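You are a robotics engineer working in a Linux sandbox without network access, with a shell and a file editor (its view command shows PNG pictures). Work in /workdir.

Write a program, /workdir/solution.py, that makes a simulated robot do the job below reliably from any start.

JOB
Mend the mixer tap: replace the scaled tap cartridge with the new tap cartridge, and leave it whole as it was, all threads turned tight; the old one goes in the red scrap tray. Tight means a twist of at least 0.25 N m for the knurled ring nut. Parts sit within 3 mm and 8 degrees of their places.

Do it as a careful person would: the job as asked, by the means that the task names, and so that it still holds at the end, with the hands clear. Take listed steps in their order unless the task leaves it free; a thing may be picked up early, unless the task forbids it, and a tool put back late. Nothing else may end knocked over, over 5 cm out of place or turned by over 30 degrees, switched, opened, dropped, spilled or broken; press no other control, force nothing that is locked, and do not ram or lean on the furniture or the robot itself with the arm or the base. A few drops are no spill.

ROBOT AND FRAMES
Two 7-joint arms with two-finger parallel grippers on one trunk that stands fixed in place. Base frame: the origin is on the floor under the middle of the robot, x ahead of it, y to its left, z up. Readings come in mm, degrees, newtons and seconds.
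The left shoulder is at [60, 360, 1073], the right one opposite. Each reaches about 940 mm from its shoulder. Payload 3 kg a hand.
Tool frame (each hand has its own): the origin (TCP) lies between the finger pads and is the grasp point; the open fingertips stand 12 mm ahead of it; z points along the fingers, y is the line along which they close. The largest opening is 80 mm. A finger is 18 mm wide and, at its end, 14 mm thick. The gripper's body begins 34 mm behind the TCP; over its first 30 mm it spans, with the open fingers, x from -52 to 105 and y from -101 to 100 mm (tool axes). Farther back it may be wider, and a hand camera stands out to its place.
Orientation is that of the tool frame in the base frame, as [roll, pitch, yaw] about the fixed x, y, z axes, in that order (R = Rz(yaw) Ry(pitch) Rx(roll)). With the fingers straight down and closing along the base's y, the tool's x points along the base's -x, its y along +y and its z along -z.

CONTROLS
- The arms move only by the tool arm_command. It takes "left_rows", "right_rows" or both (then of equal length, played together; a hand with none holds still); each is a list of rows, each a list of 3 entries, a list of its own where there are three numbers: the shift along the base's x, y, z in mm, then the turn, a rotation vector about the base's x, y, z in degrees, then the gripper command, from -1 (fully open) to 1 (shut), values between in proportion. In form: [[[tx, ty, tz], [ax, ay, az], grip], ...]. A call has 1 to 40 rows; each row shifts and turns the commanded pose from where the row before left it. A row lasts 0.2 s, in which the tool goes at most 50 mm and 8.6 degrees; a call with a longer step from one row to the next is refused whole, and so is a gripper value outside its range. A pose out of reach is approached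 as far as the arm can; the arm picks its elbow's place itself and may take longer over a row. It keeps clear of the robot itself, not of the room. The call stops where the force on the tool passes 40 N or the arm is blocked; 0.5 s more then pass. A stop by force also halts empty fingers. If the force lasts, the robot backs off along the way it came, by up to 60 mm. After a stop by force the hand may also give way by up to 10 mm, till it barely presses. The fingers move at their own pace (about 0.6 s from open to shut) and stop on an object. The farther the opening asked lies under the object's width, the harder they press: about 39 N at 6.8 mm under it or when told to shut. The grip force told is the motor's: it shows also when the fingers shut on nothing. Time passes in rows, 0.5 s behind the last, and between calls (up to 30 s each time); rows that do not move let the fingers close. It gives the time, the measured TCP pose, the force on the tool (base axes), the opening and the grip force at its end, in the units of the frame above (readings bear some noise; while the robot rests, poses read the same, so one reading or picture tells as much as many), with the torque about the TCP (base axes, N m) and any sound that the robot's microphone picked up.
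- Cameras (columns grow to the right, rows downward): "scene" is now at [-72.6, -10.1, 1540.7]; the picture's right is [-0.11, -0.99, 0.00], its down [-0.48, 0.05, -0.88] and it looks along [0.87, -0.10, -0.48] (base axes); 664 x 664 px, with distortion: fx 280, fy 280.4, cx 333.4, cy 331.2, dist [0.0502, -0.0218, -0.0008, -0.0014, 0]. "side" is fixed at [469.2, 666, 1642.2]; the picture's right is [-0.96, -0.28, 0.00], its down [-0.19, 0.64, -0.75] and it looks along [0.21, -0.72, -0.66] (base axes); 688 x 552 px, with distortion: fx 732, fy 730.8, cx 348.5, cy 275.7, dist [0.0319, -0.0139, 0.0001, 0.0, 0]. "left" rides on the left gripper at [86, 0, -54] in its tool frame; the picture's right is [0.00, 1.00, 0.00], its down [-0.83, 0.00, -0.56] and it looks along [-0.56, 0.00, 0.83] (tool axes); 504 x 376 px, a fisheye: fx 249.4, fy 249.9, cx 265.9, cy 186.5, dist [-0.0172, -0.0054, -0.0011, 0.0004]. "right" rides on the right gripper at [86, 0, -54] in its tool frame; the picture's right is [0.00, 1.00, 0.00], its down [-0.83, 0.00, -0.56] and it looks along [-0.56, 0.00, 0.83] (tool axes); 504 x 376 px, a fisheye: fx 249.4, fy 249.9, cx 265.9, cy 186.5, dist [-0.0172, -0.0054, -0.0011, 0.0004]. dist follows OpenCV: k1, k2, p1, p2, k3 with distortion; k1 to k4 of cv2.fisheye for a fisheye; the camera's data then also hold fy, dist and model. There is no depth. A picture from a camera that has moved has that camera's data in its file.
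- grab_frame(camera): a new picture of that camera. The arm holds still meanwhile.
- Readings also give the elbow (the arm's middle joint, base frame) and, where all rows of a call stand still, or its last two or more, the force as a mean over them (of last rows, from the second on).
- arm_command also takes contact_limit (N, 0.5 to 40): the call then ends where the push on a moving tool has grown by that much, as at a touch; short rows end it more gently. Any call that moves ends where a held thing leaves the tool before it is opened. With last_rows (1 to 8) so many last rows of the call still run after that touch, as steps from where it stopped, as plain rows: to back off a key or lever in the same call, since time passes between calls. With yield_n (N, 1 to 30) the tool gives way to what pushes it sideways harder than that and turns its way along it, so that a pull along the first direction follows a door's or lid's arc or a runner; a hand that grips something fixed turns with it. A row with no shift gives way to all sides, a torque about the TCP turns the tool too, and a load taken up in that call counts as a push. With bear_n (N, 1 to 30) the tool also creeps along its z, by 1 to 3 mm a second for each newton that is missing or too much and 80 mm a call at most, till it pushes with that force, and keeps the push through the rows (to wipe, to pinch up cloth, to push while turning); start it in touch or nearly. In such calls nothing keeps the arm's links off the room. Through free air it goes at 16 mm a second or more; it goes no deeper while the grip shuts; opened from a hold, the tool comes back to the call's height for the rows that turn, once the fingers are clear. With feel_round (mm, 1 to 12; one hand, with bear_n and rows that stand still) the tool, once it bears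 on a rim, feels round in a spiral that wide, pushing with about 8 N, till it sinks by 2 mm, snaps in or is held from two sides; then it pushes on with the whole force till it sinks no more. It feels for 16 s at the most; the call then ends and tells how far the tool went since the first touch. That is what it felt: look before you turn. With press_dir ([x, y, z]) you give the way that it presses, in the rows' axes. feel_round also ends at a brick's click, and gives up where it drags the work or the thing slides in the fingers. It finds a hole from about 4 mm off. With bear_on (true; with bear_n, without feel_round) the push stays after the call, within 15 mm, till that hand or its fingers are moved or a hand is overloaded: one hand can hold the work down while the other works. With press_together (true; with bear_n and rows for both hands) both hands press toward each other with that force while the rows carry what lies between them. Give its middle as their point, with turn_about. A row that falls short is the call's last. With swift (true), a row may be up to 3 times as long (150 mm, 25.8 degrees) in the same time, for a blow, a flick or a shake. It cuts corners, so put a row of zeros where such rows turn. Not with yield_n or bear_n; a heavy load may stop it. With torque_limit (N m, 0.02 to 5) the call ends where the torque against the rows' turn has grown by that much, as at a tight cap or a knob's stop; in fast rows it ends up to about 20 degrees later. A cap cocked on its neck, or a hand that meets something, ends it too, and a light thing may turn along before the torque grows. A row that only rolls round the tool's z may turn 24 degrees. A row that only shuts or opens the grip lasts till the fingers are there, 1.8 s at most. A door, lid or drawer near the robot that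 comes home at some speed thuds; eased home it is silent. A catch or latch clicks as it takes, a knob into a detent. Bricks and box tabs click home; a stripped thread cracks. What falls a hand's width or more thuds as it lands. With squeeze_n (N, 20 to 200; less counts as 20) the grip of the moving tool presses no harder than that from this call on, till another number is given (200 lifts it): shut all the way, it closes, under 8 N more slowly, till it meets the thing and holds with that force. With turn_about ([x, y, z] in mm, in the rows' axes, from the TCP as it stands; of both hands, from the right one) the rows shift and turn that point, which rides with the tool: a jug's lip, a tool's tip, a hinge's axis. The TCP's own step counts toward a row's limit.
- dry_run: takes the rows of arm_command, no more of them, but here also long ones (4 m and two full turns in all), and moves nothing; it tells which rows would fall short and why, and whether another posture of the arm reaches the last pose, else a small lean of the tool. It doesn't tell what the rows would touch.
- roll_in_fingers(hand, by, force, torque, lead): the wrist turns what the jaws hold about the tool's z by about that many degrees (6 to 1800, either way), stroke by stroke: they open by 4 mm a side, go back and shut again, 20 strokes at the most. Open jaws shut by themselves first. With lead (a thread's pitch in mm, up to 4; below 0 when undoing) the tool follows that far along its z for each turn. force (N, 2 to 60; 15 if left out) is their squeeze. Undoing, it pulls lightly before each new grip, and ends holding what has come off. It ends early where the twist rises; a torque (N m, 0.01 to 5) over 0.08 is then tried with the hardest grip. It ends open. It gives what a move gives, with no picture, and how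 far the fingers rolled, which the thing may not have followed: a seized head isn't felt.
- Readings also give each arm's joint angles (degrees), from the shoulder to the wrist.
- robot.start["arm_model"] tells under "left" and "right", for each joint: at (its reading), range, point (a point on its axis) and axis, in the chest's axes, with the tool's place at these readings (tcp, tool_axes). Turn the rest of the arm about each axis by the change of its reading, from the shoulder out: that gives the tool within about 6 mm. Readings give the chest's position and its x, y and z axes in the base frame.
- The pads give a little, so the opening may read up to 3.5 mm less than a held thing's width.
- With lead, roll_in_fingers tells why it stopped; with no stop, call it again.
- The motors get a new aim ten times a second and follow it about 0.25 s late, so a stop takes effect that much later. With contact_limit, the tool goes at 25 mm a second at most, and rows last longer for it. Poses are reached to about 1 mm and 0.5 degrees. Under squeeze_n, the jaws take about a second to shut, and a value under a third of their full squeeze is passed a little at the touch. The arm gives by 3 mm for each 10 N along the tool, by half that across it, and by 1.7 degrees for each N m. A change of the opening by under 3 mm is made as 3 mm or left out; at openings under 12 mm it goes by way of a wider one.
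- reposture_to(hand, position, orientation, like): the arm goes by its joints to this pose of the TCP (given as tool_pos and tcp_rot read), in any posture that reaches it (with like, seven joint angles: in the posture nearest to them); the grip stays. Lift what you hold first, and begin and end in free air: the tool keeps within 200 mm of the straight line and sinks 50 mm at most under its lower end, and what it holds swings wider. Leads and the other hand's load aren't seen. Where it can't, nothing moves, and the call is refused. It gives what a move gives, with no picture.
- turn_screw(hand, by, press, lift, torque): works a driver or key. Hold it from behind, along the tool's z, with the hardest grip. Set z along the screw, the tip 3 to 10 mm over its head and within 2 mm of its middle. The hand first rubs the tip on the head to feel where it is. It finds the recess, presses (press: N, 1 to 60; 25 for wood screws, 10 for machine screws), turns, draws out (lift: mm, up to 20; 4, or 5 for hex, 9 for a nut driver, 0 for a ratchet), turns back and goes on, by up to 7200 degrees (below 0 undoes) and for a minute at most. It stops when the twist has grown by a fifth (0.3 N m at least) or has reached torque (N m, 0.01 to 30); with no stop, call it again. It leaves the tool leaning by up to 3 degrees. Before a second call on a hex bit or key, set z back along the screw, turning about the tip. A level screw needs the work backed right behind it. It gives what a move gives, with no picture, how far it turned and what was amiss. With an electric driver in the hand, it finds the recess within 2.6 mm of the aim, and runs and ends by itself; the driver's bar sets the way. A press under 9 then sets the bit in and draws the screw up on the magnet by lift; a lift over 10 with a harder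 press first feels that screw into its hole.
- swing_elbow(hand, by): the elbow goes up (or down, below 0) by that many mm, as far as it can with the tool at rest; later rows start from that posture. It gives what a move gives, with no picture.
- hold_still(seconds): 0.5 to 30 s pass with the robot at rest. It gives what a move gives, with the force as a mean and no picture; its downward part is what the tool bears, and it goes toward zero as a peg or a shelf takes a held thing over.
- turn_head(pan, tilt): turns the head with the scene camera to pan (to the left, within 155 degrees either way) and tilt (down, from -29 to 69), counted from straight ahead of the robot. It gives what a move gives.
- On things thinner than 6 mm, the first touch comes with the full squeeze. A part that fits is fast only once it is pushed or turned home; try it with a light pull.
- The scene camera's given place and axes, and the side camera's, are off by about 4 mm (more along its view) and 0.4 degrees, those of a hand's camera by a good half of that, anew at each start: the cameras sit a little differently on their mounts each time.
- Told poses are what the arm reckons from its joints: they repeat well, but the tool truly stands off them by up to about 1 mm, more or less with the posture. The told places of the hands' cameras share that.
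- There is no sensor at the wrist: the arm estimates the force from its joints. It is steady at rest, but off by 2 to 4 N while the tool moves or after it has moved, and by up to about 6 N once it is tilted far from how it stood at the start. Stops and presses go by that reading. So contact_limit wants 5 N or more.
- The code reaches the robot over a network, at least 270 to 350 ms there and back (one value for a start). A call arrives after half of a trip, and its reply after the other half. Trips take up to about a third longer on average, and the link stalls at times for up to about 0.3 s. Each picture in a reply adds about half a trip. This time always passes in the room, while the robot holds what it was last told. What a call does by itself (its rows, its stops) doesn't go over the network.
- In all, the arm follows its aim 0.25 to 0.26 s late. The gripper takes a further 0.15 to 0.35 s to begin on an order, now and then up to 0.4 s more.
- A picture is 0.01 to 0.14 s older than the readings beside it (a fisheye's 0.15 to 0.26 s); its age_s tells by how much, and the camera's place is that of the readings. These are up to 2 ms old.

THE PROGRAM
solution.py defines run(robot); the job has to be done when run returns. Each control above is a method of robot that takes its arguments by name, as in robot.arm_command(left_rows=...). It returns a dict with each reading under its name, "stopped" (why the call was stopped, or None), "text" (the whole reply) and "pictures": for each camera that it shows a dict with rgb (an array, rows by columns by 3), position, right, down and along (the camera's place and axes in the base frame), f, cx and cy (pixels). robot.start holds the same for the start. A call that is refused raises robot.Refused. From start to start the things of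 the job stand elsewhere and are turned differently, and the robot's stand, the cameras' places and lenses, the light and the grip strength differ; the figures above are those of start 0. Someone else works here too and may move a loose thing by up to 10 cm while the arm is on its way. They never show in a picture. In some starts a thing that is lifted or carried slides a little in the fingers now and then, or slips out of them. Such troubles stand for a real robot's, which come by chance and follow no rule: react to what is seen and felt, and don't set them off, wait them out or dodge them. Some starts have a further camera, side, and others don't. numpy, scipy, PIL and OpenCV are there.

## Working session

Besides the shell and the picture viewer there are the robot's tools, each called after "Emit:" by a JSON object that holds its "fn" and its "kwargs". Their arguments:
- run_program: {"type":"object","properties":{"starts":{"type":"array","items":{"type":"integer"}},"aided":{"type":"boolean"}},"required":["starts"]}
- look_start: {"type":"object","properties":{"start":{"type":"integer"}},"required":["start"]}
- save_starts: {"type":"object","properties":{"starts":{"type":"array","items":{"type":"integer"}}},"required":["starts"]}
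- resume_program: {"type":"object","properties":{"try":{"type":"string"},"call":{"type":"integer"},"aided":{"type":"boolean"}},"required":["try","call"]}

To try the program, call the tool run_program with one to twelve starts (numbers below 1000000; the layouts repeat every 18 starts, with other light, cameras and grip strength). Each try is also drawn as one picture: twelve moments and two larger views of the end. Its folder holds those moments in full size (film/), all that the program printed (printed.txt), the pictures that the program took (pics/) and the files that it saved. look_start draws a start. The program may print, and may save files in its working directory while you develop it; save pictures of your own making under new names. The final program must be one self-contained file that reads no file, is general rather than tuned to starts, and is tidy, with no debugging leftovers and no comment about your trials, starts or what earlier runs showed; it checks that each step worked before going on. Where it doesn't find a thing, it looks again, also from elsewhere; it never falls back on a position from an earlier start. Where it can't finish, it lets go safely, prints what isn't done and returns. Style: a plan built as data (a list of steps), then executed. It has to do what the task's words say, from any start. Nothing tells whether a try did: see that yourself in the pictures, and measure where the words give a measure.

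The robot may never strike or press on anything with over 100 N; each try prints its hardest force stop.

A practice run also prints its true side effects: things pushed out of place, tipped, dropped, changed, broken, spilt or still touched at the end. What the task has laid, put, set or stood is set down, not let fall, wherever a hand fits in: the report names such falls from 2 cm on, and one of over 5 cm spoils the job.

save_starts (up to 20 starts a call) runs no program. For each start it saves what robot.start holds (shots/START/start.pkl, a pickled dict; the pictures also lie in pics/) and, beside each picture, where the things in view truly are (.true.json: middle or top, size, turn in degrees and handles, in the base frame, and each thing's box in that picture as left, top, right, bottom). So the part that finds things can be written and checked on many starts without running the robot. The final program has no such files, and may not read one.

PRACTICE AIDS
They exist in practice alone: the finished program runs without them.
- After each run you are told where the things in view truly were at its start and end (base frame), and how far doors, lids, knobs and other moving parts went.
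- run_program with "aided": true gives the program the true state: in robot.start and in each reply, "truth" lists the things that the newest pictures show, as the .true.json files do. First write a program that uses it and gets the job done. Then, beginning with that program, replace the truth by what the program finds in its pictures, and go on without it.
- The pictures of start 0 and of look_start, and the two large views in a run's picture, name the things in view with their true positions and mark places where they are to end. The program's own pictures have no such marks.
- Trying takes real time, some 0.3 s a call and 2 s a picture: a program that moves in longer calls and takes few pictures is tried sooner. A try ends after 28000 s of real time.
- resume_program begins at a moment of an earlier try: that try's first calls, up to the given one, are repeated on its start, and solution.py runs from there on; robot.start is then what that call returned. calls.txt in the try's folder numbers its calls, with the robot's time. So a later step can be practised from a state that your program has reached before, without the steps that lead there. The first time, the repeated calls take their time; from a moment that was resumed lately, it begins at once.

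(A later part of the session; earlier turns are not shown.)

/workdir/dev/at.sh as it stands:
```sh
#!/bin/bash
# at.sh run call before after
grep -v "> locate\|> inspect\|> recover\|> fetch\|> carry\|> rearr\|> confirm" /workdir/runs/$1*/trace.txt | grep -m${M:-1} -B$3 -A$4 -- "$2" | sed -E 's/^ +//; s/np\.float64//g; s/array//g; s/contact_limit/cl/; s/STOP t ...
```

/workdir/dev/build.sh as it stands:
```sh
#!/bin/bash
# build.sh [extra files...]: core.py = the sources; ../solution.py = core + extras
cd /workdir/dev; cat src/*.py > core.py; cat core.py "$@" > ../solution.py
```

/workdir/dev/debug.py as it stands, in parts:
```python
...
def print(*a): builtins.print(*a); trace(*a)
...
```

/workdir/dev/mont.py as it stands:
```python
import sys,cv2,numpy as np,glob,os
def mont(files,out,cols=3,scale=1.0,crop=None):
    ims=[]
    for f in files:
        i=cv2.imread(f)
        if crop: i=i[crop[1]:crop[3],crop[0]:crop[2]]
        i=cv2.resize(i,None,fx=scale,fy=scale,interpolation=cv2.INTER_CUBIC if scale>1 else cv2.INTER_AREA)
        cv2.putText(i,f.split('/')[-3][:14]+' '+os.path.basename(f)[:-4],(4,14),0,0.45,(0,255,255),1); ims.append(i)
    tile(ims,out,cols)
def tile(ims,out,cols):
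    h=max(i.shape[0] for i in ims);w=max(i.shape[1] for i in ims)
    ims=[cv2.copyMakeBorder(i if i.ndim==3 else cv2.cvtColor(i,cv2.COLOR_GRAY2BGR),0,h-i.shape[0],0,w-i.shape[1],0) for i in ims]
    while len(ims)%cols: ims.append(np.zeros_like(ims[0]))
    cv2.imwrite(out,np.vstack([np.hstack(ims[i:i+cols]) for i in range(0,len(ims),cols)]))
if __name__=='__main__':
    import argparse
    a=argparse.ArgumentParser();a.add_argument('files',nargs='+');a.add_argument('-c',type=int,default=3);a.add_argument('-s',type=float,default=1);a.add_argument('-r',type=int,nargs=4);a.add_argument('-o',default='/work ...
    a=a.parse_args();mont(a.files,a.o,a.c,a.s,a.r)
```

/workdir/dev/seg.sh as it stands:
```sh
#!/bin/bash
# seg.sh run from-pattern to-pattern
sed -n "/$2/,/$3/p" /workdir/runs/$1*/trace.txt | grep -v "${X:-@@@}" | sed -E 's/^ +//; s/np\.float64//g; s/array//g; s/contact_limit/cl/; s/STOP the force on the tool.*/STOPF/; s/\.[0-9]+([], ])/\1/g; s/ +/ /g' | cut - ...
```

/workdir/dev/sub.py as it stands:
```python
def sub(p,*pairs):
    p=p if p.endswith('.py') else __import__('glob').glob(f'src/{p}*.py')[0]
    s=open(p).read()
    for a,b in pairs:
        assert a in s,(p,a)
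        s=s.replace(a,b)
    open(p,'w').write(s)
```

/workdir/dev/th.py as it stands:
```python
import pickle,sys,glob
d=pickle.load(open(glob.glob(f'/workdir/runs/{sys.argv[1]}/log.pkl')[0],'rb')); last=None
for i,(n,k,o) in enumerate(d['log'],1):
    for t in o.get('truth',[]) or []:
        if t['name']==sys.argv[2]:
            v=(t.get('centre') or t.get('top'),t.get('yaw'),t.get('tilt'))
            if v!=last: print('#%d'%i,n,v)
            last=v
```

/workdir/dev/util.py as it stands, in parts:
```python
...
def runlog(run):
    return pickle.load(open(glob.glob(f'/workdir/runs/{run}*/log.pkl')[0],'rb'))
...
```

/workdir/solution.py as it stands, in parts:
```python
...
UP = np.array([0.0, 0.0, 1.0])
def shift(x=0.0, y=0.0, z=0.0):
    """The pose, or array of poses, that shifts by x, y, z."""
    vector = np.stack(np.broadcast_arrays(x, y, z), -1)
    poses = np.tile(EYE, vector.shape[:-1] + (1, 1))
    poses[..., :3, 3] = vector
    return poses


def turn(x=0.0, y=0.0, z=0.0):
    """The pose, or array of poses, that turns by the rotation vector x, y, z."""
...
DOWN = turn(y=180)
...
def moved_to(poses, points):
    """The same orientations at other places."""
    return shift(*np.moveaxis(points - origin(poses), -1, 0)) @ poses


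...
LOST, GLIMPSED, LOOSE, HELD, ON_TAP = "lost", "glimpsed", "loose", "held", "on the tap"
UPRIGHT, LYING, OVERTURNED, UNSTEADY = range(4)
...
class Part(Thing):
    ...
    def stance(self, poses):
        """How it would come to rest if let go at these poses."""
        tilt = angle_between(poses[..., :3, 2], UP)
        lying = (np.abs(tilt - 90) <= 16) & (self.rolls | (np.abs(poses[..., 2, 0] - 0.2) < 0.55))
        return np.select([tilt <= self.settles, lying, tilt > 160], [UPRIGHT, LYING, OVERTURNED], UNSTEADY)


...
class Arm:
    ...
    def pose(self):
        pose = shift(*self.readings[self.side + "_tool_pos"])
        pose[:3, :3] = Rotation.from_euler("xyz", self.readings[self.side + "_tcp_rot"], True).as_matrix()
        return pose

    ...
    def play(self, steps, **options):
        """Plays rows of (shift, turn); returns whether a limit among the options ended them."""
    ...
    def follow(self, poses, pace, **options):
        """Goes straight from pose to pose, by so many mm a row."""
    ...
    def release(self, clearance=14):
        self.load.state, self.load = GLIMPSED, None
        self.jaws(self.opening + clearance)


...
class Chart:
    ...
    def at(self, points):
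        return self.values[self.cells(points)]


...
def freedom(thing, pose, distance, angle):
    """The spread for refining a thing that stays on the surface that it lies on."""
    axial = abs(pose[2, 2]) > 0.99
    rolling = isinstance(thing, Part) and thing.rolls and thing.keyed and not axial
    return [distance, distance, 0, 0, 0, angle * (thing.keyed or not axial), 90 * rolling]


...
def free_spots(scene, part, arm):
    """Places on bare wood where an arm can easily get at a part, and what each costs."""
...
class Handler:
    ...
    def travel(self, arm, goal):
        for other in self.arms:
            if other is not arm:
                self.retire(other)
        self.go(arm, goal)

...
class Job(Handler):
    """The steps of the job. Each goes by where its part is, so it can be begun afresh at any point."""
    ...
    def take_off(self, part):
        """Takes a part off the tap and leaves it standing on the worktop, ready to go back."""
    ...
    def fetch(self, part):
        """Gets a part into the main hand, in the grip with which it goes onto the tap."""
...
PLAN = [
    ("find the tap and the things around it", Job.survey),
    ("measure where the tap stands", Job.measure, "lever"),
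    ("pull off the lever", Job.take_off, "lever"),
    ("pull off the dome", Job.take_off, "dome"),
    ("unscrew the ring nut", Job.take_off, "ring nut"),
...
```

Emit:
{"fn": "run_program", "kwargs": {"starts": [25,26,27,29], "aided": true}}

```text
start 25: the program ran to its end; ended at 879 s after 336 calls; force stops 0; side effects: none; picture: runs/026_start25/film.png
truly, at the start (base frame, mm): new tap cartridge middle [650.0, -46.0, 945.0], turned 78.0 degrees; tap dome middle [698.0, 100.0, 1036.0], turned -90.0 degrees; tap lever middle [698.0, 139.0, 1077.0], turned -90.0 degrees; tray top [783.0, -155.0, 914.0], turned -2.0 degrees; red scrap tray middle [783.0, -155.0, 922.0], turned -2.0 degrees
truly, at the end (base frame, mm): new tap cartridge middle [697.0, 100.0, 1041.0], turned -91.0 degrees; tap dome middle [698.0, 100.0, 1036.0], turned -85.0 degrees; tap lever middle [698.0, 139.0, 1077.0], turned -89.0 degrees; scaled tap cartridge middle [783.0, -155.0, 949.0], turned -90.0 degrees; tray top [783.0, -155.0, 914.0], turned -2.0 degrees
truly, parts that move: top left new kitchen units drawer slides from 0 (shut) to 475 (open) mm: 0 at the start, 0 to 0 on the way, 0 at the end; second left new kitchen units drawer slides from 0 (shut) to 475 (open) mm: 0 at the start, 0 to 0 on the way, 0 at the end; top right new kitchen units drawer slides from 0 (shut) to 475 (open) mm: 0 at the start, 0 to 0 on the way, 0 at the end; second right new kitchen units drawer slides from 0 (shut) to 475 (open) mm: 0 at the start, 0 to 0 on the way, 0 at the end
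find the tap and the things around it
measure where the tap stands
pull off the lever
pull off the dome
unscrew the ring nut
put the scaled cartridge into the tray
seat the new cartridge
  MESS new cartridge 1 -> 1
  setback: the new cartridge is not where it was
  setback: the new cartridge is not where it was
  setback: the new cartridge is not where it was
  setback: the new cartridge slipped
  setback: the new cartridge is not where it was
  setback: the new cartridge is not where it was
  setback: the new cartridge is not where it was
  setback: the new cartridge is not where it was
  setback: the new cartridge is not where it was
  setback: the new cartridge is not where it was
  setback: the new cartridge is not where it was
screw the ring nut tight
push the dome on
push the lever on
  MESS lever 2 -> 0
clear the hands
The tap is mended.

start 26: the program ran to its end; ended at 740 s after 294 calls; force stops 1, the hardest at 42 N; side effects: none; picture: runs/026_start26/film.png
truly, at the start (base frame, mm): new tap cartridge middle [729.0, -100.0, 945.0], turned 99.0 degrees; tap dome middle [698.0, 100.0, 1036.0], turned -90.0 degrees; tap lever middle [698.0, 140.0, 1077.0], turned -90.0 degrees; tray top [778.0, -247.0, 914.0], turned -122.0 degrees
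truly, at the end (base frame, mm): new tap cartridge middle [697.0, 100.0, 1041.0], turned -89.0 degrees; tap dome middle [698.0, 100.0, 1036.0], turned -90.0 degrees; tap lever middle [698.0, 140.0, 1077.0], turned -89.0 degrees; scaled tap cartridge middle [779.0, -246.0, 949.0], turned -90.0 degrees; tray top [777.0, -247.0, 914.0], turned -122.0 degrees
truly, parts that move: top left new kitchen units drawer slides from 0 (shut) to 475 (open) mm: 0 at the start, 0 to 0 on the way, 0 at the end; second left new kitchen units drawer slides from 0 (shut) to 475 (open) mm: 0 at the start, 0 to 0 on the way, 0 at the end; top right new kitchen units drawer slides from 0 (shut) to 475 (open) mm: 0 at the start, 0 to 0 on the way, 0 at the end; second right new kitchen units drawer slides from 0 (shut) to 475 (open) mm: 0 at the start, 0 to 0 on the way, 0 at the end
find the tap and the things around it
measure where the tap stands
pull off the lever
  setback: the lever slipped
pull off the dome
unscrew the ring nut
put the scaled cartridge into the tray
seat the new cartridge
  MESS new cartridge 1 -> 1
screw the ring nut tight
push the dome on
push the lever on
  setback: the lever slipped
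  MESS lever 1 -> 0
clear the hands
The tap is mended.

start 27: the program ran to its end; ended at 632 s after 258 calls; force stops 0; side effects: none; picture: runs/026_start27/film.png
truly, at the start (base frame, mm): new tap cartridge middle [650.0, 6.0, 945.0], turned -117.0 degrees; tap dome middle [648.0, 150.0, 1036.0], turned -90.0 degrees; tap lever middle [648.0, 190.0, 1077.0], turned -90.0 degrees; tray top [637.0, -190.0, 914.0], turned -5.0 degrees
truly, at the end (base frame, mm): new tap cartridge middle [647.0, 150.0, 1041.0], turned -89.0 degrees; tap dome middle [648.0, 150.0, 1036.0], turned -82.0 degrees; tap lever middle [647.0, 190.0, 1077.0], turned -89.0 degrees; scaled tap cartridge middle [637.0, -191.0, 949.0], turned -120.0 degrees; tray top [637.0, -191.0, 914.0], turned -5.0 degrees
truly, parts that move: top left new kitchen units drawer slides from 0 (shut) to 475 (open) mm: 0 at the start, 0 to 0 on the way, 0 at the end; second left new kitchen units drawer slides from 0 (shut) to 475 (open) mm: 0 at the start, 0 to 0 on the way, 0 at the end; top right new kitchen units drawer slides from 0 (shut) to 475 (open) mm: 0 at the start, 0 to 0 on the way, 0 at the end; second right new kitchen units drawer slides from 0 (shut) to 475 (open) mm: 0 at the start, 0 to 0 on the way, 0 at the end
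find the tap and the things around it
measure where the tap stands
pull off the lever
pull off the dome
unscrew the ring nut
put the scaled cartridge into the tray
seat the new cartridge
  MESS new cartridge 1 -> 1
screw the ring nut tight
push the dome on
push the lever on
  MESS lever 1 -> 0
clear the hands
The tap is mended.

start 29: the program ran to its end; ended at 620 s after 246 calls; force stops 0; side effects: none; picture: runs/026_start29/film.png
truly, at the start (base frame, mm): new tap cartridge middle [554.0, 98.0, 945.0], turned -66.0 degrees; tap dome middle [648.0, 150.0, 1036.0], turned -90.0 degrees; tap lever middle [648.0, 189.0, 1077.0], turned -90.0 degrees; tray top [651.0, -53.0, 914.0], turned -86.0 degrees; red scrap tray middle [651.0, -53.0, 922.0], turned -86.0 degrees
truly, at the end (base frame, mm): new tap cartridge middle [647.0, 149.0, 1041.0], turned -90.0 degrees; tap dome middle [648.0, 150.0, 1036.0], turned -90.0 degrees; tap lever middle [648.0, 189.0, 1077.0], turned -90.0 degrees; scaled tap cartridge middle [650.0, -54.0, 949.0], turned -90.0 degrees; tray top [651.0, -53.0, 914.0], turned -86.0 degrees
truly, parts that move: top left new kitchen units drawer slides from 0 (shut) to 475 (open) mm: 0 at the start, 0 to 0 on the way, 0 at the end; second left new kitchen units drawer slides from 0 (shut) to 475 (open) mm: 0 at the start, 0 to 0 on the way, 0 at the end; top right new kitchen units drawer slides from 0 (shut) to 475 (open) mm: 0 at the start, 0 to 0 on the way, 0 at the end; second right new kitchen units drawer slides from 0 (shut) to 475 (open) mm: 0 at the start, 0 to 0 on the way, 0 at the end
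find the tap and the things around it
measure where the tap stands
pull off the lever
pull off the dome
unscrew the ring nut
put the scaled cartridge into the tray
seat the new cartridge
  MESS new cartridge 1 -> 1
screw the ring nut tight
push the dome on
push the lever on
  MESS lever 2 -> 0
clear the hands
The tap is mended.
```

```bash
cd /workdir/dev; X='> locate\|> inspect\|> recover\|> fetch\|> carry\|> rearr\|> confirm\|^ *fit\|^ *#' ./seg.sh 026_start25 "MESS new" "screw the ring" | sed -E 's/new cartridge/nc/g' | cut -c1-130 | head -64; grep -h "refine" ../runs/026_start25/trace.txt | sed -n 12,26p | cut -c1-70 | tr -s ' '
```

```text
MESS nc 1 -> 1
plan_move 139 grips 38 spots 0.7s ('left', 'w', 23, 'grasp', ([ 0. , 0. , 50]), 'picktilt 25', ([ 599, -130, 963]), 'tilt 50', 'st
> pick nc:loose
refine q 0 s 35 [-0 -4 1] [-130 -43 -1]
setback: the nc is not where it was
< inspect True nc [632 -81 926] tilt 90 yaw -69 | TRUE#106 [633, -82, 927] tilt 90 yaw -70 loose
plan_move 137 grips 38 spots 0.8s ('left', 'w', 23, 'grasp', ([ 0., 0., 53.]), 'picktilt 40', ([674, 696, 966]), 'tilt 35', 'stanc
> pick nc:loose
refine q 1 s 88 [-0 -1 0] [-64 -23 -0]
setback: the nc is not where it was
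< inspect True nc [632. -81 926] tilt 90 yaw -69 | TRUE#112 [633, -82, 927] tilt 90 yaw -70 loose
plan_move 135 grips 38 spots 0.9s ('left', 'w', 23, 'grasp', ([ 0., 0., 53.]), 'picktilt 30', ([729, 714, 966]), 'tilt 45', 'stanc
> pick nc:loose
refine q 0 s 42 [-0 -4 1] [-135 -43 -1]
setback: the nc is not where it was
< inspect True nc [632 -82 927] tilt 90 yaw -69 | TRUE#118 [633, -82, 927] tilt 90 yaw -70 loose
plan_move 87 grips 38 spots 0.6s ('left', 'w', 23, 'grasp', ([ 0., 0., 53.]), 'picktilt 40', ([677, 703, 966]), 'tilt 35', 'stance
> pick nc:loose
refine q 1 s 92 [-0 0 -0] [ 7 2 -0]
< confirm None nc [631 -81 927] tilt 90 yaw -69 | TRUE#120 [633, -82, 927] tilt 90 yaw -70 loose
setback: the nc slipped
< inspect True nc [ 569 -117 927] tilt 90 yaw -36 | TRUE#138 [570, -117, 928] tilt 90 yaw 143 loose
< inspect True nc [ 569 -117 927] tilt 90 yaw -36 | TRUE#138 [570, -117, 928] tilt 90 yaw 143 loose
plan_move 108 grips 38 spots 0.8s ('left', 'w', 23, 'grasp', ([ 0., 0., 53.]), 'picktilt 50', ([691, 714, 966]), 'tilt 25', 'stanc
> pick nc:loose
refine q 1 s 85 [-0 0 -0] [11 16 0]
setback: the nc is not where it was
< inspect True nc [ 569 -117 927] tilt 90 yaw -37 | TRUE#144 [570, -117, 928] tilt 90 yaw 143 loose
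plan_move 69 grips 38 spots 1.0s ('left', 'w', 23, 'grasp', ([ 0., 0., 53.]), 'picktilt 40', ([713, 721, 966]), 'tilt 35', 'stance
> pick nc:loose
refine q 0 s 88 [-1 0 1] [-54 -72 0]
setback: the nc is not where it was
< inspect True nc [ 569 -116 927] tilt 90 yaw -36 | TRUE#150 [570, -117, 928] tilt 90 yaw 143 loose
plan_move 106 grips 38 spots 0.5s ('left', 'w', 23, 'grasp', ([ 0., 0., 53.]), 'picktilt 35', ([692, 696. , 966]), 'tilt 40', 'sta
> pick nc:loose
refine q 1 s 96 [-0 -1. 0] [-30 -40 -0]
setback: the nc is not where it was
< inspect True nc [ 569 -116 927] tilt 90 yaw -37 | TRUE#156 [570, -117, 928] tilt 90 yaw 143 loose
plan_move 67 grips 38 spots 0.9s ('left', 'w', 23, 'grasp', ([ 0., 0., 53.]), 'picktilt 35', ([713. , 739, 966]), 'tilt 40', 'stan
> pick nc:loose
refine q 0 s 86 [-1 -0 1] [-64 -85 0]
setback: the nc is not where it was
< inspect True nc [ 569 -116 928. ] tilt 90 yaw 143 | TRUE#162 [570, -117, 928] tilt 90 yaw 143 loose
plan_move 69 grips 38 spots 0.5s ('left', 'w', 23, 'grasp', ([ 0., 0., 53.]), 'picktilt 40', ([712, 740, 966]), 'tilt 35', 'stance
> pick nc:loose
refine q 0 s 89 [-1 -0 1. ] [-53 -71 0]
setback: the nc is not where it was
< inspect True nc [ 569 -117 928] tilt 90 yaw 143 | TRUE#168 [570, -117, 928] tilt 90 yaw 143 loose
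plan_move 67 grips 38 spots 1.1s ('left', 'w', 23, 'grasp', ([ 0., 0., 53.]), 'picktilt 40', ([695, 721, 966]), 'tilt 35', 'stance
> pick nc:loose
refine q 0 s 88 [-1. 0 0] [-45 -60 -0]
setback: the nc is not where it was
< inspect True nc [ 569 -117 927] tilt 90 yaw -36 | TRUE#174 [570, -117, 928] tilt 90 yaw 143 loose
plan_move 67 grips 38 spots 0.7s ('left', 'w', 23, 'grasp', ([ 0., 0., 53.]), 'picktilt 40', ([730, 740, 966]), 'tilt 35', 'stance
> pick nc:loose
refine q 0 s 89 [-1 0 1. ] [-55 -73 0]
setback: the nc is not where it was
< inspect True nc [ 569 -117 927] tilt 90 yaw -37 | TRUE#180 [570, -117, 928] tilt 90 yaw 143 loose
plan_move 69 grips 38 spots 0.6s ('left', 'w', 23, 'grasp', ([ 0., 0., 53.]), 'picktilt 45', ([694, 722, 966]), 'tilt 30', 'stance
> pick nc:loose
refine q 1 s 95 [-0 -0 0. ] [-1 -1 -0]
< confirm None nc [ 568 -117 927] tilt 90 yaw -37 | TRUE#182 [570, -117, 928] tilt 90 yaw 143 loose
< inspect True nc [689 713 945] tilt 0 yaw -97 | TRUE#195 [689, 713, 945] tilt 0 yaw -103 loose
> pick nc:loose
 refine q 0.96 s 88 [-1.1 0.7 1.1] [-54.4 -72.7 0.2]
 refine q 1.13 s 96 [-0.4 -1. 0.8] [-30.2 -40.5 -0.2]
 refine q 0.97 s 86 [-1.2 -0.3 1.3] [-64.1 -85.2 0.4]
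 refine q 0.96 s 89 [-1.7 -0.2 1. ] [-53.5 -71.6 0.2]
 refine q 0.95 s 88 [-1. 0.3 0.9] [-45.4 -60.3 -0.8]
 refine q 0.97 s 89 [-1.7 0.2 1. ] [-55.1 -73.8 0.1]
 refine q 1.10 s 95 [-0.6 -0.6 0. ] [-1.4 -1.8 -0.1]
 refine q 1.05 s 88 [ 1.1 -0.4 0. ] [ 0. 0. -5.6]
 refine q 0.70 s 58 [ 0.1 -0.1 0.6] [-0.1 -0.5 0.4]
 refine q 0.71 s 58 [ 0.7 -0.2 5.6] [-0.2 -0.6 0.6]
 refine q 0.71 s 59 [ 1. -0.3 11.1] [-0.1 -0.2 0.7]
 refine q 1.18 s 75 [0.5 1. 0. ] [0. 0. 0.]
 refine q 0.89 s 53 [ 0.2 0. -0. ] [-0. 0.1 -0. ]
 refine q 0.89 s 53 [0.5 0. 5.8] [-0. 0. -0.]
 refine q 0.89 s 53 [ 0.7 0. 11.5] [-0. 0. -0.]
```

```bash
cd /workdir/dev; ./at.sh 026_start25 "cartridge slipped" 6 12 | cut -c1-140; python3 th.py 026_start25 "new tap cartridge" | sed -n 6,12p; echo; grep -n "passed its\|42\.[0-9]\]" ../runs/026_start26/trace.txt | cut -c1-200 | head -3; grep -n "42 N" ../runs/026_start26/calls.txt | head -3; X='> \|^ *fit\|^ *#\|refine' ./seg.sh 026_start27 "push the lever" "clear the" | cut -c1-170
```

```text
#122 t354 l n12 {'cl': 8} [614.0, -88.2, 930.2] yaw -166.2 tilt 40.7 F [-4.5, 1.3, 2.1] w 49.9 
#123 t355 l n2 [614.1, -88.4, 930.4] yaw -166.6 tilt 40.9 F [-5.6, 2.0, 6.7] w 49.7 
#124 t356 l n2 [614.1, -88.2, 930.2] yaw -166.3 tilt 40.5 F [-5.3, 0.8, 9.0] w 49.7 
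#125 t357 l n2 [614.1, -88.1, 930.1] yaw -166.1 tilt 40.6 F [-5.3, 0.5, 12.0] w 49.7 
#126 t359 l n1 [615.0, -89.2, 928.5] yaw -166.1 tilt 40.4 F [0.1, -4.7, 8.2] w 22.6 
#127 t361 l n40 [618.3, -55.7, 962.6] yaw -156.3 tilt 40.1 F [-1.0, 0.7, -0.4] w 0.0 STOP the held thing left the tool; the comman 
setback: the new cartridge slipped
#129 t366 l n12 [634.6, -48.0, 1080.6] yaw -134.9 tilt 0.1 F [-1.0, 1.2, -0.4] w 80.1 
fit flat q 0.94 s 76 new cartridge [616.2 -42.6 927.4] tilt 90 yaw -75.0 | TRUE#130 [617.0, -43.0, 929.0] tilt 90 yaw 105.0
#131 t371 l n13 [616.7, -42.6, 1002.4] yaw 164.9 tilt 0.1 F [-0.6, 0.0, 0.4] w 80.1 
#133 t378 l n29 [616.9, -42.4, 1002.0] yaw 0.1 tilt 0.3 F [-1.5, 0.7, -0.1] w 80.1 
fit flat q -0.27 s 5 new cartridge [584. -98.6 926.9] tilt 90 yaw 108.8 | TRUE#134 [570.0, -117.0, 928.0] tilt 90 yaw 143.0
fit flat q 0.75 s 115 new cartridge [ 569.8 -116.7 927.9] tilt 90 yaw -36.9 | TRUE#134 [570.0, -117.0, 928.0] tilt 90 yaw 143.0
#135 t384 l n7 [569.3, -116.5, 1003.0] yaw 14.9 tilt 0.3 F [-0.6, 1.0, 0.8] w 80.1 
#137 t388 l n16 [569.7, -116.7, 1002.8] yaw -75.2 tilt 0.3 F [-1.5, 0.5, -0.4] w 80.1 
fit flat q 1.10 s 170 new cartridge [ 569.1 -117.4 927.1] tilt 90 yaw -36.1 | TRUE#138 [570.0, -117.0, 928.0] tilt 90 yaw 143.0
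< inspect True new cartridge [ 569.1 -117.4 927.1] tilt 90 yaw -36.1 | TRUE#138 [570.0, -117.0, 928.0] tilt 90 yaw 143.0 loose
< inspect True new cartridge [ 569.1 -117.4 927.1] tilt 90 yaw -36.1 | TRUE#138 [570.0, -117.0, 928.0] tilt 90 yaw 143.0 loose
plan_move 108 grips 38 spots 0.8s ('left', 'w', 23.8, 'grasp', ([ 0., 0., 53.]), 'picktilt 50', ([691.4, 714.1, 966.2]), 'tilt 25', 'stance'
#127 arm_command ([621.0, -55.0, 928.0], 105.0, 90)
#128 hold_still ([617.0, -43.0, 929.0], 105.0, 90)
#131 arm_command ([570.0, -117.0, 928.0], 143.0, 90)
#185 arm_command ([570.0, -116.0, 928.0], 145.0, 90)
#186 arm_command ([692.0, 718.0, 983.0], -105.0, 15)
#187 arm_command ([692.0, 718.0, 977.0], -105.0, 15)
#189 arm_command ([693.0, 718.0, 948.0], -105.0, 15)

66:  #39 t122 l n10  [698.2, 99.5, 1042.8] yaw 170.8 tilt 0.3 F [1.5, -0.3, 0.6] Tz -0.38 w 61.2  
226:  #146 t402 l n16 {'contact_limit': 36} [699.3, 99.9, 1088.9] yaw -0.0 tilt 1.3 F [-0.9, -0.3, 3.3] Tz -0.04 w 0.0 STOP the force on the tool passed its limit a 
253:  #160 t434 l n7  [698.6, 99.5, 1042.4] yaw 53.8 tilt 0.3 F [0.5, -0.6, 3.3] Tz 0.06 w 60.5  
push the lever on
plan_move 41 grips 50 spots 0.2s ('left', 'w', 43, 'grasp', ([ 0., 0., 19.]), 'picktilt 0', ([656. , 409. , 929]), 'tilt 0', 'stance', 0, 'cost 324')
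< confirm None lever [656 448 930. ] tilt 0 yaw -89 | TRUE#203 [656, 449, 930] tilt 0 yaw -90 loose
< confirm None lever [655 448 930. ] tilt 0 yaw -89 | TRUE#211 [656, 449, 930] tilt 0 yaw -90 loose
plan_move 42 grips 50 spots 0.1s ('left', 'w', 43, 'grasp', ([ 0., 0., 19.]), 'picktilt 0', ([656. , 409. , 929]), 'tilt 0', 'stance', 0, 'cost 324')
< confirm None lever [655 448 930. ] tilt 0 yaw -89 | TRUE#213 [656, 449, 930] tilt 0 yaw -90 loose
< confirm None lever [656 448 930. ] tilt 0 yaw -90 | TRUE#221 [657, 449, 930] tilt 0 yaw -90 loose
plan_move 42 grips 50 spots 0.1s ('left', 'w', 43, 'grasp', ([ 0., 0., 19.]), 'picktilt 0', ([656. , 409. , 929]), 'tilt 0', 'stance', 0, 'cost 324')
< confirm None lever [656 448 930. ] tilt 0 yaw -90 | TRUE#223 [657, 449, 930] tilt 0 yaw -90 loose
< confirm None lever [655 447 930. ] tilt 0 yaw -89 | TRUE#230 [655, 448, 930] tilt 0 yaw -89 loose
plan_move 40 grips 50 spots 0.1s ('left', 'w', 43, 'grasp', ([ 0., 0., 19.]), 'picktilt 0', ([656. , 409. , 929]), 'tilt 0', 'stance', 0, 'cost 324')
< confirm None lever [655 447 930. ] tilt 0 yaw -89 | TRUE#232 [655, 448, 930] tilt 0 yaw -89 loose
< confirm None lever [656 447 930. ] tilt 0 yaw -90 | TRUE#240 [656, 449, 930] tilt 0 yaw -90 loose
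< confirm None lever [656 447 930. ] tilt 0 yaw -90 | TRUE#242 [656, 449, 930] tilt 0 yaw -90 loose
< check_hold None lever [ 648. 188 1113] tilt 0 yaw -90 | TRUE#246 [647, 190, 1115] tilt 0 yaw -90 held
< gauge -0 lever [ 648 189 1077. ] tilt 0 yaw -90 | TRUE#246 [647, 190, 1115] tilt 0 yaw -90 on the tap
clear the hands
```

```bash
cd /workdir/dev; ./at.sh 026_start25 "#186 " 4 4 | cut -c1-120;  ./at.sh 026_start26 "#146 " 24 3 | grep -v "^>\|refine" | cut -c1-130; python3 - <<'E'
from util import *
d=runlog('026_start25')
for n in (121,122,125,126): o=d['log'][n-1][2]; print(n,o['left_tcp_rot'],o['left_ft_torque'],o['left_force'],o['left_joint angles'])
E
```

```text
< confirm None new cartridge [ 568.9 -117.8 927.9] tilt 90 yaw -37.4 | TRUE#182 [570.0, -117.0, 928.0] tilt 90 yaw 143.0
#183 t526 l n2 [536.9, -156.4, 959.2] yaw -125.6 tilt 45.1 F [-1.4, 1.6, -2.4] w 49.9 
#184 t529 l n12 {'cl': 8} [557.2, -131.1, 927.7] yaw -124.8 tilt 45.3 F [-1.2, 1.6, -1.6] w 49.9 
#185 t531 l n1 [557.0, -131.4, 927.8] yaw -124.9 tilt 45.3 F [-1.3, 1.8, -1.8] w 22.4 
#186 t540 l n40 [694.1, 722.8, 1002.2] yaw 75.1 tilt 30.2 F [-1.2, 2.7, -1.7] w 22.4 
#187 t541 l n2 [693.8, 722.8, 996.5] yaw 75.0 tilt 30.2 F [-0.9, 2.6, -1.2] w 22.4 
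#188 t543 swing_elbow {'hand': 'left', 'by': 18.35986918319304} [694.1, 722.5, 996.6] [-2.6, 30.5, -28.1, 98.5, -15.5, 3
#189 t546 l n11 {'cl': 6} [694.8, 722.5, 967.3] yaw 75.0 tilt 30.1 F [-2.0, 2.1, -0.4] w 22.4 STOPF
#190 t547 l n1 [693.8, 722.6, 967.4] yaw 75.0 tilt 30.1 F [-1.5, 1.7, -0.6] w 49.4 
#127 t363 l n13 {'cl': 7} [698.1, 99.5, 1067.0] yaw -30.8 tilt 0.2 F [-1.2, -0.9, 1.5] w 22.2 STOPF
#128 t366 l n8 {'bear_n': 10} [698.2, 99.5, 1067.0] yaw -30.8 tilt 0.1 F [-2.9, 0.0, 10.5] w 22.2 
#129 t368 l n8 {'bear_n': 22} [698.4, 99.4, 1061.7] yaw -30.8 tilt 0.2 F [-5.6, 1.1, 21.7] w 22.2 
#130 t370 l n1 [698.4, 99.4, 1061.6] yaw -30.9 tilt 0.1 F [-1.5, -1.1, 2.8] w 36.2 
#131 t372 l n3 [698.0, 99.4, 1094.8] yaw -30.9 tilt 0.1 F [0.0, -2.5, 1.0] w 36.2 
#132 t374 l n8 [697.8, 99.8, 1106.0] yaw 0.2 tilt 0.2 F [0.3, 0.4, -1.1] w 36.2 
#133 t376 l n1 [697.9, 99.9, 1106.0] yaw 0.1 tilt 0.2 F [0.4, 0.6, -1.1] w 0.0 
#134 t378 l n8 {'cl': 6} [697.9, 99.9, 1093.1] yaw 0.1 tilt 0.2 F [0.7, -0.2, 2.5] w 0.0 STOPF
#135 t380 l n8 {'bear_n': 25} [698.2, 99.1, 1090.4] yaw 0.2 tilt 0.7 F [-0.9, 1.7, 24.3] w 0.0 
#136 t382 l n3 [697.9, 99.8, 1119.2] yaw -0.4 tilt 0.5 F [0.4, 0.3, 1.6] w 0.0 
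< gauge 2.0 new cartridge [ 697.1 99.5 1041.4] tilt 0 yaw -89.9 | TRUE#125 [697.0, 100.0, 1121.0] tilt 1 yaw -88.0 on the tap
#137 t384 l n5 [698.5, 99.7, 1106.5] yaw 0.2 tilt 0.1 F [-0.7, -1.1, 2.2] w 0.0 
#138 t385 l n1 [698.5, 99.7, 1106.7] yaw 0.2 tilt 0.1 F [-0.9, -1.0, 2.0] w 0.0 
#139 t387 l n8 {'cl': 6} [697.6, 100.1, 1090.7] yaw 0.2 tilt 0.1 F [-1.7, 0.4, 2.6] w 0.0 STOPF
#140 t390 l n8 {'bear_n': 30} [697.7, 100.4, 1090.2] yaw 0.2 tilt 0.8 F [-7.0, 4.6, 30.8] w 0.0 
#141 t391 l n3 [697.9, 98.3, 1115.1] yaw 0.2 tilt 0.9 F [-0.5, -1.1, -0.4] w 0.0 
< gauge 1.7999999999999545 new cartridge [ 697.1 99.5 1043.4] tilt 0 yaw -89.9 | TRUE#125 [697.0, 100.0, 1121.0] tilt 1 yaw -88.0 
#142 t393 l n5 [698.1, 100.3, 1106.1] yaw -0.3 tilt 0.4 F [-1.2, -1.2, 1.1] w 0.0 
#143 t394 l n1 [698.1, 100.3, 1106.1] yaw -0.3 tilt 0.4 F [-1.2, -1.2, 1.1] w 0.0 
#144 t397 l n8 {'cl': 6} [698.2, 99.1, 1090.0] yaw 0.0 tilt 0.1 F [0.1, -0.8, 1.8] w 0.0 STOPF
#145 t399 l n8 {'bear_n': 30} [698.5, 99.7, 1088.6] yaw 0.0 tilt 0.9 F [-2.6, 0.5, 29.8] w 0.0 
#146 t402 l n16 {'cl': 36} [699.3, 99.9, 1088.9] yaw -0.0 tilt 1.3 F [-0.9, -0.3, 3.3] w 0.0 STOPF
#147 t403 l n3 [698.2, 99.4, 1132.4] yaw 0.0 tilt 0.0 F [1.2, -0.7, 2.1] w 0.0 
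< gauge 0.5 new cartridge [ 697.1 99.5 1043.2] tilt 0 yaw -89.9 | TRUE#125 [697.0, 100.0, 1121.0] tilt 1 yaw -88.0 on the tap
screw the ring nut tight
121 [-169.4, -39.3, 13.6] [-0.09, -0.36, -0.12] [-0.7, 0.6, -2.0] [43.3, 31.4, 6.9, 95.1, -53.4, 58.4, -82.3]
122 [-170.1, -39.7, 13.8] [-0.15, -0.37, -0.22] [-4.5, 1.3, 2.1] [41.8, 35.1, 5.3, 94.0, -55.7, 54.2, -81.2]
125 [-170.3, -39.6, 13.9] [-0.51, -0.44, -0.27] [-5.3, 0.5, 12.0] [41.6, 35.1, 5.4, 94.0, -55.6, 54.1, -81.3]
126 [-169.7, -39.3, 13.9] [-0.49, -0.4, -0.21] [0.1, -4.7, 8.2] [41.7, 35.6, 5.5, 93.2, -55.1, 54.8, -81.7]
```

```bash
cd /workdir/dev; python3 - <<'E'
from sub import sub
sub('40',('''def freedom(thing, pose, distance, angle):
    """The spread for refining a thing that stays on the surface that it lies on."""
    axial = abs(pose[2, 2]) > 0.99
    rolling = isinstance(thing, Part) and thing.rolls and thing.keyed and not axial
    return [distance, distance, 0, 0, 0, angle * (thing.keyed or not axial), 90 * rolling]
''','''def freedom(thing, pose, distance, angle, roll=0):
    """The spread for refining a thing that stays on the surface that it lies on."""
    lying = abs(pose[2, 2]) < 0.99
    return [distance, distance, 0, 0, 0, angle * (thing.keyed or lying), roll * (lying and bool(thing.key))]
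'''),("freedom(thing, pose, step, 12)","freedom(thing, pose, step, 12, 90)"))
sub('60',("if thing.key and eye @ thing.key","if thing.key and thing.stance(thing.pose) == UPRIGHT and eye @ thing.key"))
sub('70',("for self.scene.setbacks in range(12):","for self.scene.setbacks in range(20):"))
E
cat > e16.py <<'E'


def tumble(job, part, rng):
    """practice only: lets a part fall sideways"""
    job.fetch(part); arm = job.main
    spots, costs = free_spots(job.scene, part, arm); spot = spots[np.argmin(costs + 0.3 * np.abs(job.scene.inland.at(spots) - 230))]
    job.travel(arm, moved_to(turn(z=90) @ DOWN, spot + 125 * UP))
    arm.follow([arm.pose @ turn(x=rng.choice([-1, 1]) * rng.uniform(55, 72))], 20)
    arm.release(30); arm.play(np.zeros((4, 6))); part.pose = shift(*spot); part.state = LOST
    arm.follow([moved_to(turn(z=90) @ DOWN, spot + 170 * UP)], 20)
    print('  TUMBLED', part.name)
_fit = Job.fit
def messy_fit(job, part):
    if not hasattr(part, 'messed') and part.name in ('lever',):
        part.messed = True
        tumble(job, part, np.random.default_rng(int(abs(job.main.robot.start['left_tool_pos'][1]) * 10)))
    return _fit(job, part)
PLAN[:] = [(w, messy_fit if a is _fit else a, *n) for w, a, *n in PLAN]
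_run0 = run
def run(robot):
    global PLAN
    PLAN[:] = PLAN[:3] + [PLAN[-2]] + [('again', lambda j, p: (delattr(p, 'messed'), j.take_off(p)), 'lever'), PLAN[-2]] * 2 + [PLAN[-1]]
    _run0(robot)
E
./build.sh debug.py e16.py; python3 -c "import ast;ast.parse(open('../solution.py').read())"
```

```text
(no output)
```

Emit:
{"fn": "run_program", "kwargs": {"starts": [27,29,21], "aided": true}}

```text
start 27: the program ran to its end; ended at 1125 s after 381 calls; force stops 0; side effects: none; picture: runs/027_start27/film.png
truly, at the start (base frame, mm): new tap cartridge middle [650.0, 6.0, 945.0], turned -117.0 degrees; tap dome middle [648.0, 150.0, 1036.0], turned -90.0 degrees; tap lever middle [648.0, 190.0, 1077.0], turned -90.0 degrees; tray top [637.0, -190.0, 914.0], turned -5.0 degrees
truly, at the end (base frame, mm): new tap cartridge middle [650.0, 6.0, 945.0], turned -117.0 degrees; tap dome middle [648.0, 150.0, 1036.0], turned -90.0 degrees; tap lever middle [648.0, 190.0, 1077.0], turned -90.0 degrees; tray top [637.0, -190.0, 914.0], turned -5.0 degrees
truly, parts that move: top left new kitchen units drawer slides from 0 (shut) to 475 (open) mm: 0 at the start, 0 to 0 on the way, 0 at the end; second left new kitchen units drawer slides from 0 (shut) to 475 (open) mm: 0 at the start, 0 to 0 on the way, 0 at the end
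find the tap and the things around it
measure where the tap stands
pull off the lever
push the lever on
  TUMBLED lever
  setback: the lever slipped
again
push the lever on
  TUMBLED lever
  setback: the lever slipped
again
push the lever on
  TUMBLED lever
  setback: the jaws did not get hold of the lever
  setback: the lever slipped
  setback: the lever slipped
  setback: the lever slipped
clear the hands
The tap is mended.

start 29: the program ran to its end; ended at 659 s after 234 calls; force stops 0; side effects: none; picture: runs/027_start29/film.png
truly, at the start (base frame, mm): new tap cartridge middle [554.0, 98.0, 945.0], turned -66.0 degrees; tap dome middle [648.0, 150.0, 1036.0], turned -90.0 degrees; tap lever middle [648.0, 189.0, 1077.0], turned -90.0 degrees; tray top [651.0, -53.0, 914.0], turned -86.0 degrees; red scrap tray middle [651.0, -53.0, 922.0], turned -86.0 degrees
truly, at the end (base frame, mm): new tap cartridge middle [554.0, 98.0, 945.0], turned -66.0 degrees; tap dome middle [648.0, 150.0, 1036.0], turned -90.0 degrees; tap lever middle [649.0, 189.0, 1077.0], turned -91.0 degrees; tray top [651.0, -53.0, 914.0], turned -86.0 degrees
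truly, parts that move: top left new kitchen units drawer slides from 0 (shut) to 475 (open) mm: 0 at the start, 0 to 0 on the way, 0 at the end; second left new kitchen units drawer slides from 0 (shut) to 475 (open) mm: 0 at the start, 0 to 0 on the way, 0 at the end
find the tap and the things around it
measure where the tap stands
pull off the lever
push the lever on
  TUMBLED lever
again
push the lever on
  TUMBLED lever
again
push the lever on
  TUMBLED lever
clear the hands
The tap is mended.

start 21: the program ran to its end; ended at 448 s after 112 calls; force stops 0; side effects: none; picture: runs/027_start21/film.png
truly, at the start (base frame, mm): new tap cartridge middle [580.0, -25.0, 945.0], turned -76.0 degrees; tap dome middle [698.0, 100.0, 1036.0], turned -90.0 degrees; tap lever middle [698.0, 140.0, 1077.0], turned -90.0 degrees; tray top [762.0, -166.0, 914.0], turned -87.0 degrees; tap leaflet middle [889.0, 158.0, 1043.0], turned -87.0 degrees
truly, at the end (base frame, mm): new tap cartridge middle [580.0, -25.0, 945.0], turned -76.0 degrees; tap dome middle [698.0, 100.0, 1036.0], turned -90.0 degrees; tap lever middle [787.0, 115.0, 927.0], turned 97.0 degrees; scaled tap cartridge middle [697.0, 100.0, 1041.0], turned -90.0 degrees; tray top [762.0, -166.0, 914.0], turned -87.0 degrees
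truly, parts that move: top left new kitchen units drawer slides from 0 (shut) to 475 (open) mm: 0 at the start, 0 to 0 on the way, 0 at the end; top right new kitchen units drawer slides from 0 (shut) to 475 (open) mm: 0 at the start, 0 to 0 on the way, 0 at the end; second left new kitchen units drawer slides from 0 (shut) to 475 (open) mm: 0 at the start, 0 to 0 on the way, 0 at the end; second right new kitchen units drawer slides from 0 (shut) to 475 (open) mm: 0 at the start, 0 to 0 on the way, 0 at the end
find the tap and the things around it
measure where the tap stands
pull off the lever
  setback: the lever slipped
Stopping, as the lever is nowhere to be seen. Not done: pull off the lever; push the lever on; again; push the lever on; again; push the lever on; clear the hands.
```

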